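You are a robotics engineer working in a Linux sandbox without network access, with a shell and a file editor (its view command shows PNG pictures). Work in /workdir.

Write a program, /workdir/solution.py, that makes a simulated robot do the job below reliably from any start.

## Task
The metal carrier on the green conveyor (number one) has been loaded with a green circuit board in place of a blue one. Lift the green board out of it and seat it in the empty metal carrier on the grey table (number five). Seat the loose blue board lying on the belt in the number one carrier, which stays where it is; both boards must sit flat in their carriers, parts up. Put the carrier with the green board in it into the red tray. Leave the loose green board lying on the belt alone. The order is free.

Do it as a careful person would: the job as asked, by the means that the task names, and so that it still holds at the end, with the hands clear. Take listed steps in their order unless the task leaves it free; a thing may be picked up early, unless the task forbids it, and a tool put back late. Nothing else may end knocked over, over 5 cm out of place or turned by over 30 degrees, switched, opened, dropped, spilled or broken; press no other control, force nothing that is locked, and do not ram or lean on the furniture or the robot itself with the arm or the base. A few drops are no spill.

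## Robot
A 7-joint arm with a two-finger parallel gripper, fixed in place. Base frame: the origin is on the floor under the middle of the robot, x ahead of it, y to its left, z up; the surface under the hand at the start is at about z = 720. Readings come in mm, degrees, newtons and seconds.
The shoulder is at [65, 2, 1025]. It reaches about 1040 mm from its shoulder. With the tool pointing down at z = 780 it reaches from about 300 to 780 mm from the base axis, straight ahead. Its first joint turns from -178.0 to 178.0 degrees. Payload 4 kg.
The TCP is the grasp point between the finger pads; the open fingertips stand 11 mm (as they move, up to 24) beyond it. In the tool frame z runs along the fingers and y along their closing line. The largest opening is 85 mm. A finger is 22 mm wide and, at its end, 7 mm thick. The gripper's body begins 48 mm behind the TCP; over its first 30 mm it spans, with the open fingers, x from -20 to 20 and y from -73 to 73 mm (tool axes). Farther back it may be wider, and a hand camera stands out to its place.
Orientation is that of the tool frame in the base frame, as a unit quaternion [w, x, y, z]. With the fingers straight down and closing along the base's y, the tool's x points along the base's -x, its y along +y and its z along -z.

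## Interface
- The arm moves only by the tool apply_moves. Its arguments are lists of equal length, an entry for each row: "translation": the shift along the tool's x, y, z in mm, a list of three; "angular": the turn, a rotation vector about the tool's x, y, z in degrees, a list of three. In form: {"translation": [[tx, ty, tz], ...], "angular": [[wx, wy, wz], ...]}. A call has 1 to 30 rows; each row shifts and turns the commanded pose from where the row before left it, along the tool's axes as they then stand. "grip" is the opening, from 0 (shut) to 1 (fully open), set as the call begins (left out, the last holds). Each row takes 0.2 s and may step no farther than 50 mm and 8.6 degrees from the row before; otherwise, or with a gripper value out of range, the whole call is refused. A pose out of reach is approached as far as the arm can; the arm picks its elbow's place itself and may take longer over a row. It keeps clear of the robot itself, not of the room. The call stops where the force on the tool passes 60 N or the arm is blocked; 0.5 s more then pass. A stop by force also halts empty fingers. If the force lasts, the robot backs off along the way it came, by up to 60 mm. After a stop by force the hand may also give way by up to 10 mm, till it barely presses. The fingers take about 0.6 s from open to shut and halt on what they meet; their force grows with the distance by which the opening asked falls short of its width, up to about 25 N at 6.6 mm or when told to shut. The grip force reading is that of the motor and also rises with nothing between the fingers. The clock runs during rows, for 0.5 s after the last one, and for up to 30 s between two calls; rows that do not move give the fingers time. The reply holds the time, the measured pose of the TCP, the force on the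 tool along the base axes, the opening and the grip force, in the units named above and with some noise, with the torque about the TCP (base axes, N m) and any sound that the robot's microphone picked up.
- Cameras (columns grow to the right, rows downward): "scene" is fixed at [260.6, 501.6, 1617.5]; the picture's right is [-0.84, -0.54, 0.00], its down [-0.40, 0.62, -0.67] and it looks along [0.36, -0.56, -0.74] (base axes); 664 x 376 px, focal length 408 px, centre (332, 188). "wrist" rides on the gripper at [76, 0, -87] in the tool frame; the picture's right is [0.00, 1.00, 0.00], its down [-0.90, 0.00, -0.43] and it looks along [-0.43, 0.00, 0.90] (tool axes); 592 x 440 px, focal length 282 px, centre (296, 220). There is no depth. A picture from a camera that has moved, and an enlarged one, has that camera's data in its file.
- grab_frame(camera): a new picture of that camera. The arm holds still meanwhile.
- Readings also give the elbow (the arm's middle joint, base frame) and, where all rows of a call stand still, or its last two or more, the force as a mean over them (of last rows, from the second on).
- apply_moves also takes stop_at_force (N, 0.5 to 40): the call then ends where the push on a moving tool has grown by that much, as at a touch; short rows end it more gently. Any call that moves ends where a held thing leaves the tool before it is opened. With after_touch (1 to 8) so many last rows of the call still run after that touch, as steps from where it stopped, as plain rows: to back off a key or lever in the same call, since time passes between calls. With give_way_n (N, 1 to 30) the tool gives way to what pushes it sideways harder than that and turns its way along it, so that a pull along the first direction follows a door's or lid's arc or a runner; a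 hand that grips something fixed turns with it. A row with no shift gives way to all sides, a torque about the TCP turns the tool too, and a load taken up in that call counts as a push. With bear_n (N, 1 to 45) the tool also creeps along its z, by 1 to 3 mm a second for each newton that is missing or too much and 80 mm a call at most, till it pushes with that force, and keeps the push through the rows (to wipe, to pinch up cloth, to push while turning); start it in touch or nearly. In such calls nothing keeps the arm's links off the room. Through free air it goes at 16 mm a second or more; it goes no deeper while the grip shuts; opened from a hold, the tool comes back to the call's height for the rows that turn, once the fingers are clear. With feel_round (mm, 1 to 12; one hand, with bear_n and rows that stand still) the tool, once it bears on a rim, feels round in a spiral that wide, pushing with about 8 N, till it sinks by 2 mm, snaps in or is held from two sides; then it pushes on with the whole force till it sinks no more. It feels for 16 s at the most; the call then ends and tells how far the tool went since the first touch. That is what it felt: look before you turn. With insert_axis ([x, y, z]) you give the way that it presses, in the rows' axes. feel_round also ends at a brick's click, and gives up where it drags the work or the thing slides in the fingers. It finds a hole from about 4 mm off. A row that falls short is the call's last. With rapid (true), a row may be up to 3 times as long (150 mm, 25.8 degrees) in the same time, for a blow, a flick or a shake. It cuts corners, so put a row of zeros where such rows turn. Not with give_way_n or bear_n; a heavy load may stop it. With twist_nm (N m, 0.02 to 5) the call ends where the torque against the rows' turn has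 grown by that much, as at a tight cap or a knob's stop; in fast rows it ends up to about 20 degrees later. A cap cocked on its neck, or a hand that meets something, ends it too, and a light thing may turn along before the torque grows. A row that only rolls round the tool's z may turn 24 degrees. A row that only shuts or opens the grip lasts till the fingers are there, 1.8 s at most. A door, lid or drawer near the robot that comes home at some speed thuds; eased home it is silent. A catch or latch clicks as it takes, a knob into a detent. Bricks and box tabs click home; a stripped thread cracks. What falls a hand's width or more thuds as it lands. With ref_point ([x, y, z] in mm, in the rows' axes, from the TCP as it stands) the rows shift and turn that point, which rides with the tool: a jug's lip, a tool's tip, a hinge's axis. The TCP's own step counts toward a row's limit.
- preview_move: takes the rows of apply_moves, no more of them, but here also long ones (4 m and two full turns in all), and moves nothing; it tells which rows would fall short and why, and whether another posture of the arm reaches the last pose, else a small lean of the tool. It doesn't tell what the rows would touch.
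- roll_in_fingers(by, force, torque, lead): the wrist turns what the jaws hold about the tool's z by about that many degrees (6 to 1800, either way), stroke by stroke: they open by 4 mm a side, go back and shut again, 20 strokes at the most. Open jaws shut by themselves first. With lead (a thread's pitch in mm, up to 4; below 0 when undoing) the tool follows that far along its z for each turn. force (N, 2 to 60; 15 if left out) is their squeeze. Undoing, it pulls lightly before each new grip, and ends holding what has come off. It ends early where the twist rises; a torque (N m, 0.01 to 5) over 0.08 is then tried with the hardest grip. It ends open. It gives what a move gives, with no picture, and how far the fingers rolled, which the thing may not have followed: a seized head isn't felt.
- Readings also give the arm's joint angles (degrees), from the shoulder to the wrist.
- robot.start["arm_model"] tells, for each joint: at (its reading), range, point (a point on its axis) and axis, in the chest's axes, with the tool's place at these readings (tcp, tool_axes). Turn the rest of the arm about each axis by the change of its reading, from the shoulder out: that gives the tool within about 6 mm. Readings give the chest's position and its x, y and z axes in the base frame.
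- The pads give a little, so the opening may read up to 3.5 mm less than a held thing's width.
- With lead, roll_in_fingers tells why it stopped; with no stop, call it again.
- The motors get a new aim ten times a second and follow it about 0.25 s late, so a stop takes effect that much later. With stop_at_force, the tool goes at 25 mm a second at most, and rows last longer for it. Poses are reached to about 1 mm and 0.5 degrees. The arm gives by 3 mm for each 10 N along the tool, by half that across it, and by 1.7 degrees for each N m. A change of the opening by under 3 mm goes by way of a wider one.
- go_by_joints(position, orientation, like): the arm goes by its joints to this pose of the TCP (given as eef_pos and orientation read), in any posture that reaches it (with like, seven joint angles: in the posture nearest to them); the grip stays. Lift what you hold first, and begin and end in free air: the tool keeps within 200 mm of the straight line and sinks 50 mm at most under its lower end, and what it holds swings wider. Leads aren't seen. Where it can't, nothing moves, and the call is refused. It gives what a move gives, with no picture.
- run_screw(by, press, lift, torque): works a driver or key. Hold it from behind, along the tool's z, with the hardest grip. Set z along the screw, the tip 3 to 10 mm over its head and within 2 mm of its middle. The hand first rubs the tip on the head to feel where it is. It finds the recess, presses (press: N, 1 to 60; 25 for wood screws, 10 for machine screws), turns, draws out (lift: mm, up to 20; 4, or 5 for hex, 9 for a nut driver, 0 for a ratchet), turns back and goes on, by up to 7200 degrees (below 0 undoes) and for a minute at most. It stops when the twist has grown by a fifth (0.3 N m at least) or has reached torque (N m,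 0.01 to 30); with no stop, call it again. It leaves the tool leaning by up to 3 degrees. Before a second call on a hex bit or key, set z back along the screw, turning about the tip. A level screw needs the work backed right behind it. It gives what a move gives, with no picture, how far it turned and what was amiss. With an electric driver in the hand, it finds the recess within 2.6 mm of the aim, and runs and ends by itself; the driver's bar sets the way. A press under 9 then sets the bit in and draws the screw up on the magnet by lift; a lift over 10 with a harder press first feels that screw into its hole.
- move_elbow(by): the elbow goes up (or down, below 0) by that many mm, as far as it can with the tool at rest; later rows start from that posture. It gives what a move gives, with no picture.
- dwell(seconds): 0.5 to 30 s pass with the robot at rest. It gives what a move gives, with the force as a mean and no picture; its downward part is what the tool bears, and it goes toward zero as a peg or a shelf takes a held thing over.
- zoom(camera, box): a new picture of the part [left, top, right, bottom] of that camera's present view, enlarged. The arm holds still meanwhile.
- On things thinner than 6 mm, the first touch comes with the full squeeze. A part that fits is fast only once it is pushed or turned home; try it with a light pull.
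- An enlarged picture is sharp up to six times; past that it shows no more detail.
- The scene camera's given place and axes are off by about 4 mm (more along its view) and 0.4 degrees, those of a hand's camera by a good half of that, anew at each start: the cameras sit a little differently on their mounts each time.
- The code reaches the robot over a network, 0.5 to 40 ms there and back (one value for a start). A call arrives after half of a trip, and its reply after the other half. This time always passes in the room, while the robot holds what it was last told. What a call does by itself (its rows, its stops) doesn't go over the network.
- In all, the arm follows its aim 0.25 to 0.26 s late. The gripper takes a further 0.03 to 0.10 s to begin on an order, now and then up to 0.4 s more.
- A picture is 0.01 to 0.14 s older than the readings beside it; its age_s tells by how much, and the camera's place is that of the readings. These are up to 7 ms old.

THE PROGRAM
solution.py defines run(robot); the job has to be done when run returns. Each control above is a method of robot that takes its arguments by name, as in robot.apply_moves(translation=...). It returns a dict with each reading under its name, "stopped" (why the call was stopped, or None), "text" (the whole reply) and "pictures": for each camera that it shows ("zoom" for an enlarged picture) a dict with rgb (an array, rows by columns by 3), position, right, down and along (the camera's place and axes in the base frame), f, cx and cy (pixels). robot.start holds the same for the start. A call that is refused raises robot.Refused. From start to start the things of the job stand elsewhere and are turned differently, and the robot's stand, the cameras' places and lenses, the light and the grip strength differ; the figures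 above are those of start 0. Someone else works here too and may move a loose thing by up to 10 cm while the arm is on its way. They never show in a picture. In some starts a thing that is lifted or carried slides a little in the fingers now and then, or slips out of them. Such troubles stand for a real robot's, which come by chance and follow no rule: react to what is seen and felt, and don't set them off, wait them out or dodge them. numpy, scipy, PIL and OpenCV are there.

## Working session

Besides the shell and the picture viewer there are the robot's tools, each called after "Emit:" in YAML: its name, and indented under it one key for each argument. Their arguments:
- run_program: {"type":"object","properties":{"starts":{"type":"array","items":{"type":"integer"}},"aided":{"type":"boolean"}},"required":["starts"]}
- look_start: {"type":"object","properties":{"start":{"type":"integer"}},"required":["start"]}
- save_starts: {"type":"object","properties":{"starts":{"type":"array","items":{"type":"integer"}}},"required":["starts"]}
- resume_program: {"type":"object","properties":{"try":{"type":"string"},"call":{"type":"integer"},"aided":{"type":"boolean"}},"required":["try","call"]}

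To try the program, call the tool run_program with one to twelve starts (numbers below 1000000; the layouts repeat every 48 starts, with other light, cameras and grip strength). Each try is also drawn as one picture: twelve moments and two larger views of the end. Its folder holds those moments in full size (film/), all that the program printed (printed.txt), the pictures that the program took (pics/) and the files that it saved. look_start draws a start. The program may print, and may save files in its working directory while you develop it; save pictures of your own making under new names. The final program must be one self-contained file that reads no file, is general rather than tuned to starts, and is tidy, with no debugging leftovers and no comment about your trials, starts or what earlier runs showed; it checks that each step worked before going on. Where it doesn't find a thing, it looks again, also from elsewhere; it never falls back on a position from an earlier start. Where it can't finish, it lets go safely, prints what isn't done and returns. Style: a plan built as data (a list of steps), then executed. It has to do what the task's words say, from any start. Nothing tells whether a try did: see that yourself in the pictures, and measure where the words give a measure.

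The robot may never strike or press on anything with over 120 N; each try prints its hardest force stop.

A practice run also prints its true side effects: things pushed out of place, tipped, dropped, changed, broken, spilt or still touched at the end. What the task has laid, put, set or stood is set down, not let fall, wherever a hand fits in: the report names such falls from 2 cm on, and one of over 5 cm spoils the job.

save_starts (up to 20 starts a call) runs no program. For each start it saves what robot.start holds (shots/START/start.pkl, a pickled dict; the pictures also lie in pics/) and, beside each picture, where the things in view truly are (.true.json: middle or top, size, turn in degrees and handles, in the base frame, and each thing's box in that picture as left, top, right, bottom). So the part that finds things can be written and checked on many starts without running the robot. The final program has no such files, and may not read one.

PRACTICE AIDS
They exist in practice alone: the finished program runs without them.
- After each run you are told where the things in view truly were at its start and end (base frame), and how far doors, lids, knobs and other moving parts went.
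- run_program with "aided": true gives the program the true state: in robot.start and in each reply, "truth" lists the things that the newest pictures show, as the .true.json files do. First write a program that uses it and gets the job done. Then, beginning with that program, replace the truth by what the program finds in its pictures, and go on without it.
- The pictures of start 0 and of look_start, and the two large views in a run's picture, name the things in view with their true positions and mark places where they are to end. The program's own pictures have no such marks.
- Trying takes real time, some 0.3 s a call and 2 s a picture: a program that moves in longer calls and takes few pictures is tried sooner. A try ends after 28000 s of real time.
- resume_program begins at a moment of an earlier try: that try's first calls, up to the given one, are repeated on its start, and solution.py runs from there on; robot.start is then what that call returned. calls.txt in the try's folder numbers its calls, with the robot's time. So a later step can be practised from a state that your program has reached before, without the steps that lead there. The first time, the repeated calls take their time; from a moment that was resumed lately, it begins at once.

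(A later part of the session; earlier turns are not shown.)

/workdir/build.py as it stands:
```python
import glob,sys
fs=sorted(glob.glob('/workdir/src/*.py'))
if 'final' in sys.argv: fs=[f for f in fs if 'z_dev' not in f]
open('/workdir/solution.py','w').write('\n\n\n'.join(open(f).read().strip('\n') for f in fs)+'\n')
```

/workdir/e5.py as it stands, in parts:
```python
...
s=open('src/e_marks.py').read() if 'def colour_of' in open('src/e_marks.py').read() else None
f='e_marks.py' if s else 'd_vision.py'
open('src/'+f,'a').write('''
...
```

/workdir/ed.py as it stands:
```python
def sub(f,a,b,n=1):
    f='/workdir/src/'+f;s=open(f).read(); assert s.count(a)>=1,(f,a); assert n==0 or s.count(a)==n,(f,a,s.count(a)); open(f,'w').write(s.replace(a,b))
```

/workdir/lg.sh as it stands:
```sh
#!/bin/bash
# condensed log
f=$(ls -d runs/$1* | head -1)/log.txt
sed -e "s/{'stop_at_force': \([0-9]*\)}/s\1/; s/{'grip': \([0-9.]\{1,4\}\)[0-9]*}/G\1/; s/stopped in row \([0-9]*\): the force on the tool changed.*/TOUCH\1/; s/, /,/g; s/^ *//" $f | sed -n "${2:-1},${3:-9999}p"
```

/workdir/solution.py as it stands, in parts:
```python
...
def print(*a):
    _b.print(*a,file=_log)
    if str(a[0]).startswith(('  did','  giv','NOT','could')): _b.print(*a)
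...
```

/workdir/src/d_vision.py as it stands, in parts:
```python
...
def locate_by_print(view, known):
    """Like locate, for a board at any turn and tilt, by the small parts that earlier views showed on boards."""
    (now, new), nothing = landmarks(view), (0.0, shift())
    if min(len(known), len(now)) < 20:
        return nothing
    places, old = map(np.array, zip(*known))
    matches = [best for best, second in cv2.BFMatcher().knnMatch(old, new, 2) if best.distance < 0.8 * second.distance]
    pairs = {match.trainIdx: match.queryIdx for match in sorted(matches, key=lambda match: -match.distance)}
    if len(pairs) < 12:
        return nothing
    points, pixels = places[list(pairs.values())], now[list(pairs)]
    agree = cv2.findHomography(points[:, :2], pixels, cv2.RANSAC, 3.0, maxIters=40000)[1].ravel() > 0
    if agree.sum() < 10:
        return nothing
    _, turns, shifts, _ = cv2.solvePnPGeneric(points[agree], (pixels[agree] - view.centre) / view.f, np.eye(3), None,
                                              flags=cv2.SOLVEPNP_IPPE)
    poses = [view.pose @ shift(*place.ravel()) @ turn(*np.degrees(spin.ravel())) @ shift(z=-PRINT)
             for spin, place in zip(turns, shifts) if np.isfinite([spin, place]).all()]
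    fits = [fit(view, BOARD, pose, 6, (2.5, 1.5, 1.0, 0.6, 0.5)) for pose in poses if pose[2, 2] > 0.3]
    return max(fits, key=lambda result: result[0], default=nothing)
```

```bash
cd /workdir && ./lg.sh 035_start123 | sed -n '/seat the blue/,$p' | cut -c1-170 | head -110
```

```text
seat the blue board in carrier one
PICK blue w54 m0.85 at (888.4 81.6 851.0 y56.4 t0.0) tips 3.1 tool (882.2 86.3 876.9 y146.4 t40.0)
#86 t245 n3 G1.0 [520.4,-205.5,831.5] F[-0.6,-0.1,0.2] g85.2 q[26,69,78,87,-44,71,-71]  
#87 t252 n28  [845.0,107.9,924.4] F[-0.7,0.2,-0.1] g85.2 q[40,68,68,51,-38,54,-35]  
L26 board q0.71 (891.9 83.7 851.6 y56.4 t0.1) from (888.4 81.6 851.0 y56.4 t0.0) s3.3
#89 t253 n3 G0.8 [844.9,107.8,924.5] F[0.4,0.5,0.3] g68.0 q[40,68,68,51,-38,54,-35]  
#90 t255 n4  [886.6,86.2,912.9] F[0.4,-0.2,0.8] g68.0 q[32,72,67,37,-38,58,-38]  
#91 t257 n7 s5 [885.7,89.0,891.9] F[-0.3,-0.4,0.3] g68.0 q[32,73,66,39,-38,56,-39]  
#92 t258 n5 s5 [886.6,88.3,877.1] F[0.9,0.2,0.2] g68.0 q[33,74,66,40,-38,54,-39]  
#93 t259 n1 s5 [886.5,88.0,877.3] F[-0.3,-0.5,-0.6] g68.0 q[33,74,66,40,-38,54,-39]  
#94 t260 n1 s5 [886.0,88.5,877.4] F[-0.5,-0.5,0.5] g68.0 q[33,74,66,40,-38,54,-39]  
#95 t261 n3 G0.0 [885.9,88.4,877.1] F[-0.4,-0.5,0.6] g53.6 q[33,74,66,40,-38,54,-39]  
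#96 t263 n7  [885.8,88.4,886.9] F[0.6,0.0,-0.4] g53.6 q[32,74,66,39,-38,55,-39]  
#97 t267 n18  [808.8,-197.7,913.7] F[-0.1,-1.3,-0.8] g53.6 q[-9,49,21,72,-56,33,59]  
L27 carrier q0.84 (852.7 -296.5 850.3 y-90.0 t0.1) from (852.7 -296.5 850.0 y-90.0 t0.0) s3.0
#99 t269 n7  [844.7,-295.6,923.5] F[1.3,-0.1,-0.4] g53.6 q[-18,58,23,50,-52,46,53]  
L28 board q0.68 (852.4 -296.5 897.0 y89.9 t0.3) from (852.5 -296.3 897.4 y89.9 t0.2) s3.1
INHAND True [-0.19  0.1  -0.37] [ 0.3  -0.37 -0.09]
#101 t271 n6 s5 [845.4,-295.6,905.4] F[-0.4,0.0,-0.5] g53.6 q[-18,59,22,51,-53,43,55]  
L29 board q0.76 (853.2 -296.6 879.1 y89.9 t0.2) from (853.1 -296.6 879.0 y89.8 t0.2) s3.4
INHAND True [ 0.03 -0.03  0.1 ] [-0.04  0.04  0.01]
L30 rim q0.97 (853.1 -296.3 850.0 y-90.1 t0.0) from (852.8 -296.7 850.0 y-90.0 t0.0) s2.8
#103 t272 n1 s5 [844.8,-295.0,905.6] F[0.7,-0.2,0.8] g53.6 q[-18,59,22,52,-53,43,55]  
#104 t273 n1 s5 [845.5,-295.3,904.9] F[0.8,0.1,-0.2] g53.6 q[-19,59,22,51,-53,44,55]  
#105 t276 n17 s3 [846.6,-296.1,900.8] F[0.8,0.1,0.9] g53.6 q[-19,60,22,52,-54,43,56] TOUCH12
#106 t277 n3 G0.66 [846.6,-296.1,900.9] F[0.6,-0.3,-0.7] g57.0 q[-19,60,22,52,-54,43,56]  
#107 t278 n3  [846.6,-295.8,905.1] F[-1.0,-0.1,0.8] g57.0 q[-19,59,22,51,-53,43,55]  
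#108 t280 n3 G0.79 [846.6,-295.8,905.1] F[0.1,0.4,-0.6] g67.1 q[-19,59,22,51,-53,43,55]  
#109 t282 n10  [845.5,-295.0,940.7] F[-0.1,0.3,-0.3] g67.1 q[-18,57,23,49,-51,47,52]  
#110 t284 n5  [809.2,-293.0,958.0] F[-0.1,0.2,-0.2] g67.1 q[-19,62,31,28,-41,73,34]  
L31 board q0.74 (854.3 -296.7 874.4 y89.9 t2.0) from (854.5 -297.0 874.5 y89.8 t0.2) s3.2
L32 rim q0.80 (854.7 -296.8 850.1 y89.9 t0.8) from (855.1 -296.8 851.4 y89.9 t2.0) s2.9
did not work: the blue board does not lie flat in carrier one
seat the blue board in carrier one
PICK blue w54 m0.90 at (854.3 -296.7 874.4 y89.9 t2.0) tips 3.1 tool (847.6 -296.1 900.4 y179.9 t37.0)
#112 t286 n3 G1.0 [809.3,-292.8,958.2] F[0.0,0.3,-0.1] g85.4 q[-19,62,31,27,-41,73,34]  
#113 t287 n4  [805.8,-298.1,951.2] F[-0.5,0.4,-0.4] g85.4 q[-19,53,24,55,-48,49,53]  
L33 board q0.77 (854.2 -296.8 874.6 y89.9 t1.9) from (854.3 -296.7 874.4 y89.9 t2.0) s3.3
#115 t289 n3 G0.8 [805.9,-298.1,951.1] F[0.1,-0.4,-0.2] g68.3 q[-19,53,24,55,-48,49,53]  
#116 t290 n3  [847.0,-296.5,936.6] F[-0.1,-0.1,0.4] g68.3 q[-19,60,25,42,-47,53,46]  
#117 t292 n7 s5 [846.7,-296.8,914.2] F[0.5,0.1,0.5] g68.3 q[-19,61,24,44,-48,50,48]  
#118 t294 n5 s5 [846.4,-296.2,900.4] F[-0.8,0.1,0.4] g68.3 q[-18,62,25,45,-51,49,50]  
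#119 t294 n1 s5 [847.2,-295.8,901.5] F[0.0,0.0,0.1] g68.3 q[-18,62,25,45,-51,50,49]  
#120 t295 n1 s5 [847.6,-295.4,900.3] F[0.9,-0.1,-0.2] g68.3 q[-18,62,25,46,-51,49,50]  
#121 t296 n1 s5 [847.4,-295.4,900.5] F[0.3,0.1,0.3] g68.3 q[-18,62,25,46,-51,49,50]  
#122 t296 n1 s5 [846.7,-297.2,901.5] F[-0.5,0.2,-0.7] g68.3 q[-18,61,25,46,-51,49,50]  
#123 t298 n3 G0.0 [847.0,-295.8,900.8] F[0.4,-0.3,0.6] g53.6 q[-18,61,25,46,-51,49,49]  
#124 t300 n7  [846.9,-297.1,910.6] F[-0.7,-0.5,0.2] g53.6 q[-18,61,26,45,-50,50,48]  
#125 t302 n8  [813.3,-196.9,927.9] F[0.0,-0.2,-1.7] g0.0 q[-7,50,25,64,-47,42,46] stopped in row 8: the held thing left the tool; the commande 
#126 t304 n8  [813.3,-196.6,957.8] F[0.8,0.9,0.7] g0.0 q[-7,48,27,62,-45,45,44]  
#127 t306 n3 G1.0 [813.3,-196.6,957.7] F[-0.2,-0.4,0.5] g85.4 q[-7,48,27,62,-45,45,44]  
did not work: the blue board slipped out of the fingers
find what has slipped
#128 t307 n4  [785.4,-200.4,935.4] F[-0.1,1.1,-0.2] g85.4 q[-6,51,30,57,-40,56,38]  
L34 board q0.70 (820.7 -211.5 851.3 y88.0 t0.1) from (819.6 -197.9 851.0 y89.6 t0.0) s3.2
seat the blue board in carrier one
PICK blue w54 m0.60 at (820.7 -211.5 851.0 y88.0 t0.0) tips 3.1 tool (803.9 -210.4 877.3 y178.0 t35.0)
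#130 t309 n3 G1.0 [785.5,-200.4,935.4] F[0.2,0.5,-0.1] g85.4 q[-6,51,30,57,-40,56,38]  
#131 t310 n3  [773.8,-212.3,930.0] F[-0.5,-0.3,-1.1] g85.4 q[-9,45,23,73,-47,38,51]  
L35 board q0.72 (821.1 -211.7 851.5 y88.0 t0.1) from (820.7 -211.5 851.0 y88.0 t0.0) s3.3
#133 t312 n3 G0.8 [774.0,-212.0,929.7] F[0.5,-0.4,0.2] g68.3 q[-9,46,23,73,-47,38,51]  
#134 t313 n3  [805.3,-209.3,913.1] F[-1.2,0.2,-0.3] g68.3 q[-9,50,24,66,-47,39,47]  
#135 t315 n7 s5 [804.3,-211.1,891.7] F[-1.5,0.2,-0.2] g68.3 q[-9,52,23,68,-49,37,50]  
#136 t316 n5 s5 [804.0,-210.3,878.2] F[-0.6,0.6,-0.3] g68.3 q[-9,52,22,69,-50,35,52]  
#137 t317 n1 s5 [803.8,-210.4,876.9] F[-0.7,-0.3,0.0] g68.3 q[-10,52,22,69,-50,35,52]  
#138 t319 n3 G0.0 [804.5,-210.4,877.1] F[-0.9,0.7,0.3] g53.7 q[-9,52,22,69,-50,35,51]  
#139 t321 n7  [804.4,-210.7,886.5] F[0.4,0.2,-0.2] g53.7 q[-9,52,23,68,-49,36,50]  
#140 t322 n3  [811.8,-197.5,915.0] F[0.4,-0.6,0.5] g53.7 q[-8,51,24,65,-47,40,47]  
L36 carrier q0.82 (852.6 -296.6 850.3 y-90.1 t0.0) from (853.1 -296.3 850.0 y-90.1 t0.0) s2.9
#142 t324 n8  [836.8,-295.5,923.0] F[1.0,-1.0,0.1] g53.7 q[-18,60,26,44,-47,53,46]  
L37 board q0.71 (853.0 -296.6 897.3 y89.6 t0.0) from (853.5 -296.3 896.9 y89.5 t0.1) s3.1
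INHAND True [-0.34  0.53  0.41] [0.07 0.01 0.01]
#144 t326 n6 s5 [836.6,-296.4,903.6] F[0.4,-1.3,-0.3] g53.7 q[-18,61,24,45,-47,51,48]  
L38 board q0.77 (852.9 -297.2 877.8 y90.0 t0.0) from (852.8 -297.4 877.9 y90.0 t0.1) s3.4
INHAND True [ 0.24 -0.13 -0.18] [ 0.06 -0.05  0.01]
L39 rim q0.95 (852.8 -296.7 850.0 y-90.2 t0.0) from (852.7 -296.8 850.0 y-90.1 t0.0) s2.9
#146 t327 n1 s5 [836.6,-296.4,903.9] F[-0.1,0.4,0.3] g53.7 q[-18,61,24,45,-47,51,48]  
#147 t331 n16 s3 [837.2,-296.3,898.7] F[0.8,0.1,1.4] g53.7 q[-18,61,24,46,-47,50,48] TOUCH16
#148 t332 n3 G0.67 [836.0,-296.5,898.3] F[-0.1,0.3,1.1] g57.6 q[-18,61,24,46,-47,50,48]  
#149 t333 n3  [836.1,-296.4,901.9] F[-0.1,-0.1,0.0] g57.3 q[-18,61,24,46,-47,50,47]  
#150 t334 n3 G0.79 [836.1,-296.4,902.0] F[0.5,-0.2,-0.2] g68.3 q[-18,61,24,46,-47,50,47]  
#151 t337 n10  [835.5,-296.5,937.2] F[-0.2,-1.4,-0.3] g68.3 q[-18,59,25,43,-46,54,44]  
#152 t338 n3  [809.1,-293.8,956.2] F[0.3,-0.5,0.0] g68.3 q[-19,62,29,29,-40,72,34]  
L40 board q0.76 (853.1 -297.2 872.8 y90.2 t0.1) from (853.5 -297.1 872.9 y90.0 t0.0) s3.2
L41 rim q0.97 (852.5 -296.5 850.0 y89.8 t0.0) from (853.1 -297.2 850.0 y90.2 t0.0) s2.9
inspect the work
#154 t340 n3 G1.0 [809.2,-293.3,956.4] F[-0.3,0.0,-0.2] g85.2 q[-19,62,29,28,-40,72,34]  
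#155 t342 n0 {'by': -23.669947495331144} [809.4,-293.1,956.3] F[0.7,-0.1,-0.4] g85.2 q[-15,64,54,29,-63,77,38]  
#156 t346 n19  [473.4,-217.9,862.8] F[0.5,-0.7,-0.7] g85.2 q[16,35,62,126,-81,33,77]  
L42 tray q0.98 (504.7 -234.6 719.7 y69.0 t0.0) from (505.0 -234.3 720.0 y68.9 t0.0) s2.2
#158 t348 n3  [474.0,-220.9,831.6] F[-0.8,-0.9,0.1] g85.2 q[12,39,58,127,-92,34,87]  
L43 board q0.79 (504.9 -233.8 747.0 y149.0 t0.2) from (505.1 -233.9 747.0 y149.0 t0.0) s4.1
L44 rim q0.94 (504.7 -233.8 724.0 y149.0 t0.0) from (504.9 -233.8 724.0 y149.0 t0.0) s3.7
#160 t353 n22  [820.3,-286.6,957.3] F[0.5,-0.9,0.0] g85.2 q[-8,65,61,31,-60,74,15]  
L45 board q0.66 (852.9 -297.1 872.9 y90.2 t0.1) from (853.1 -297.2 873.0 y90.2 t0.0) s2.9
L46 rim q0.93 (852.4 -296.4 850.0 y89.8 t0.0) from (852.9 -297.1 850.0 y90.2 t0.0) s2.6
#162 t356 n10  [815.5,-284.6,1016.5] F[0.0,1.1,-0.5] g85.2 q[-13,63,60,19,-58,82,9]  
cpu 150
```

```bash
cd /workdir && python3 - <<'E'
from ed import sub
sub('d_vision.py','by the small parts that earlier views showed on boards."""','by the small parts that print_of has noted on boards."""')
E
python3 build.py final && python3 - <<'E'
import ast,re,collections
s=open('/workdir/solution.py').read()
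t=ast.parse(s)
words=collections.Counter(re.findall(r'[A-Za-z_][A-Za-z_0-9]*',s))
defs=set()
for n in ast.walk(t):
    if isinstance(n,(ast.FunctionDef,ast.ClassDef)): defs.add(n.name)
    elif isinstance(n,ast.Name) and isinstance(n.ctx,ast.Store): defs.add(n.id)
    elif isinstance(n,ast.Attribute) and isinstance(n.ctx,ast.Store): defs.add(n.attr)
    elif isinstance(n,(ast.Import,ast.ImportFrom)):
        for a in n.names: defs.add(a.asname or a.name)
print('once only:',[d for d in defs if words[d]<2])
# unused locals / args
for f in ast.walk(t):
    if isinstance(f,ast.FunctionDef):
        st={n.id for n in ast.walk(f) if isinstance(n,ast.Name) and isinstance(n.ctx,ast.Store)}|{a.arg for a in f.args.args}
        ld={n.id for n in ast.walk(f) if isinstance(n,ast.Name) and isinstance(n.ctx,ast.Load)}
        u=st-ld-{'_','self'}
        if u: print(f.name,u)
print(len(s.splitlines()),'lines; longest',max(map(len,s.splitlines())))
E
grep -n -i "open(\|pickle\|truth\|debug\|trial\|earlier\|start [0-9]\|sleep\|imwrite" solution.py; grep -n "^#\|  # " solution.py; md5sum solution.py
```

```text
once only: []
1551 lines; longest 120
17:# ---------------------------------------------------------------- poses (4 x 4, mm and degrees)
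84:# ---------------------------------------------------------------- the parts
85:# A part's frame lies in the middle of its underside. An edge is a row of: a point, the normal
86:# towards the brighter side, and the direction from which the edge can be seen.
150:# ---------------------------------------------------------------- the hand (tool frame) and the arm's reach
227:# ---------------------------------------------------------------- the cell
228:# Its frame lies under the emergency stop, x towards the conveyor. A block is: x, y, its two sizes, yaw, top.
287:# ---------------------------------------------------------------- seeing
539:# ---------------------------------------------------------------- moving
677:# ---------------------------------------------------------------- ways to hold the parts
714:# ---------------------------------------------------------------- where the things lie, and the room they leave
904:# ---------------------------------------------------------------- the robot at work
1492:# ---------------------------------------------------------------- the plan
45531578b9b0f66edb8b2fedca79b5f5  solution.py
```

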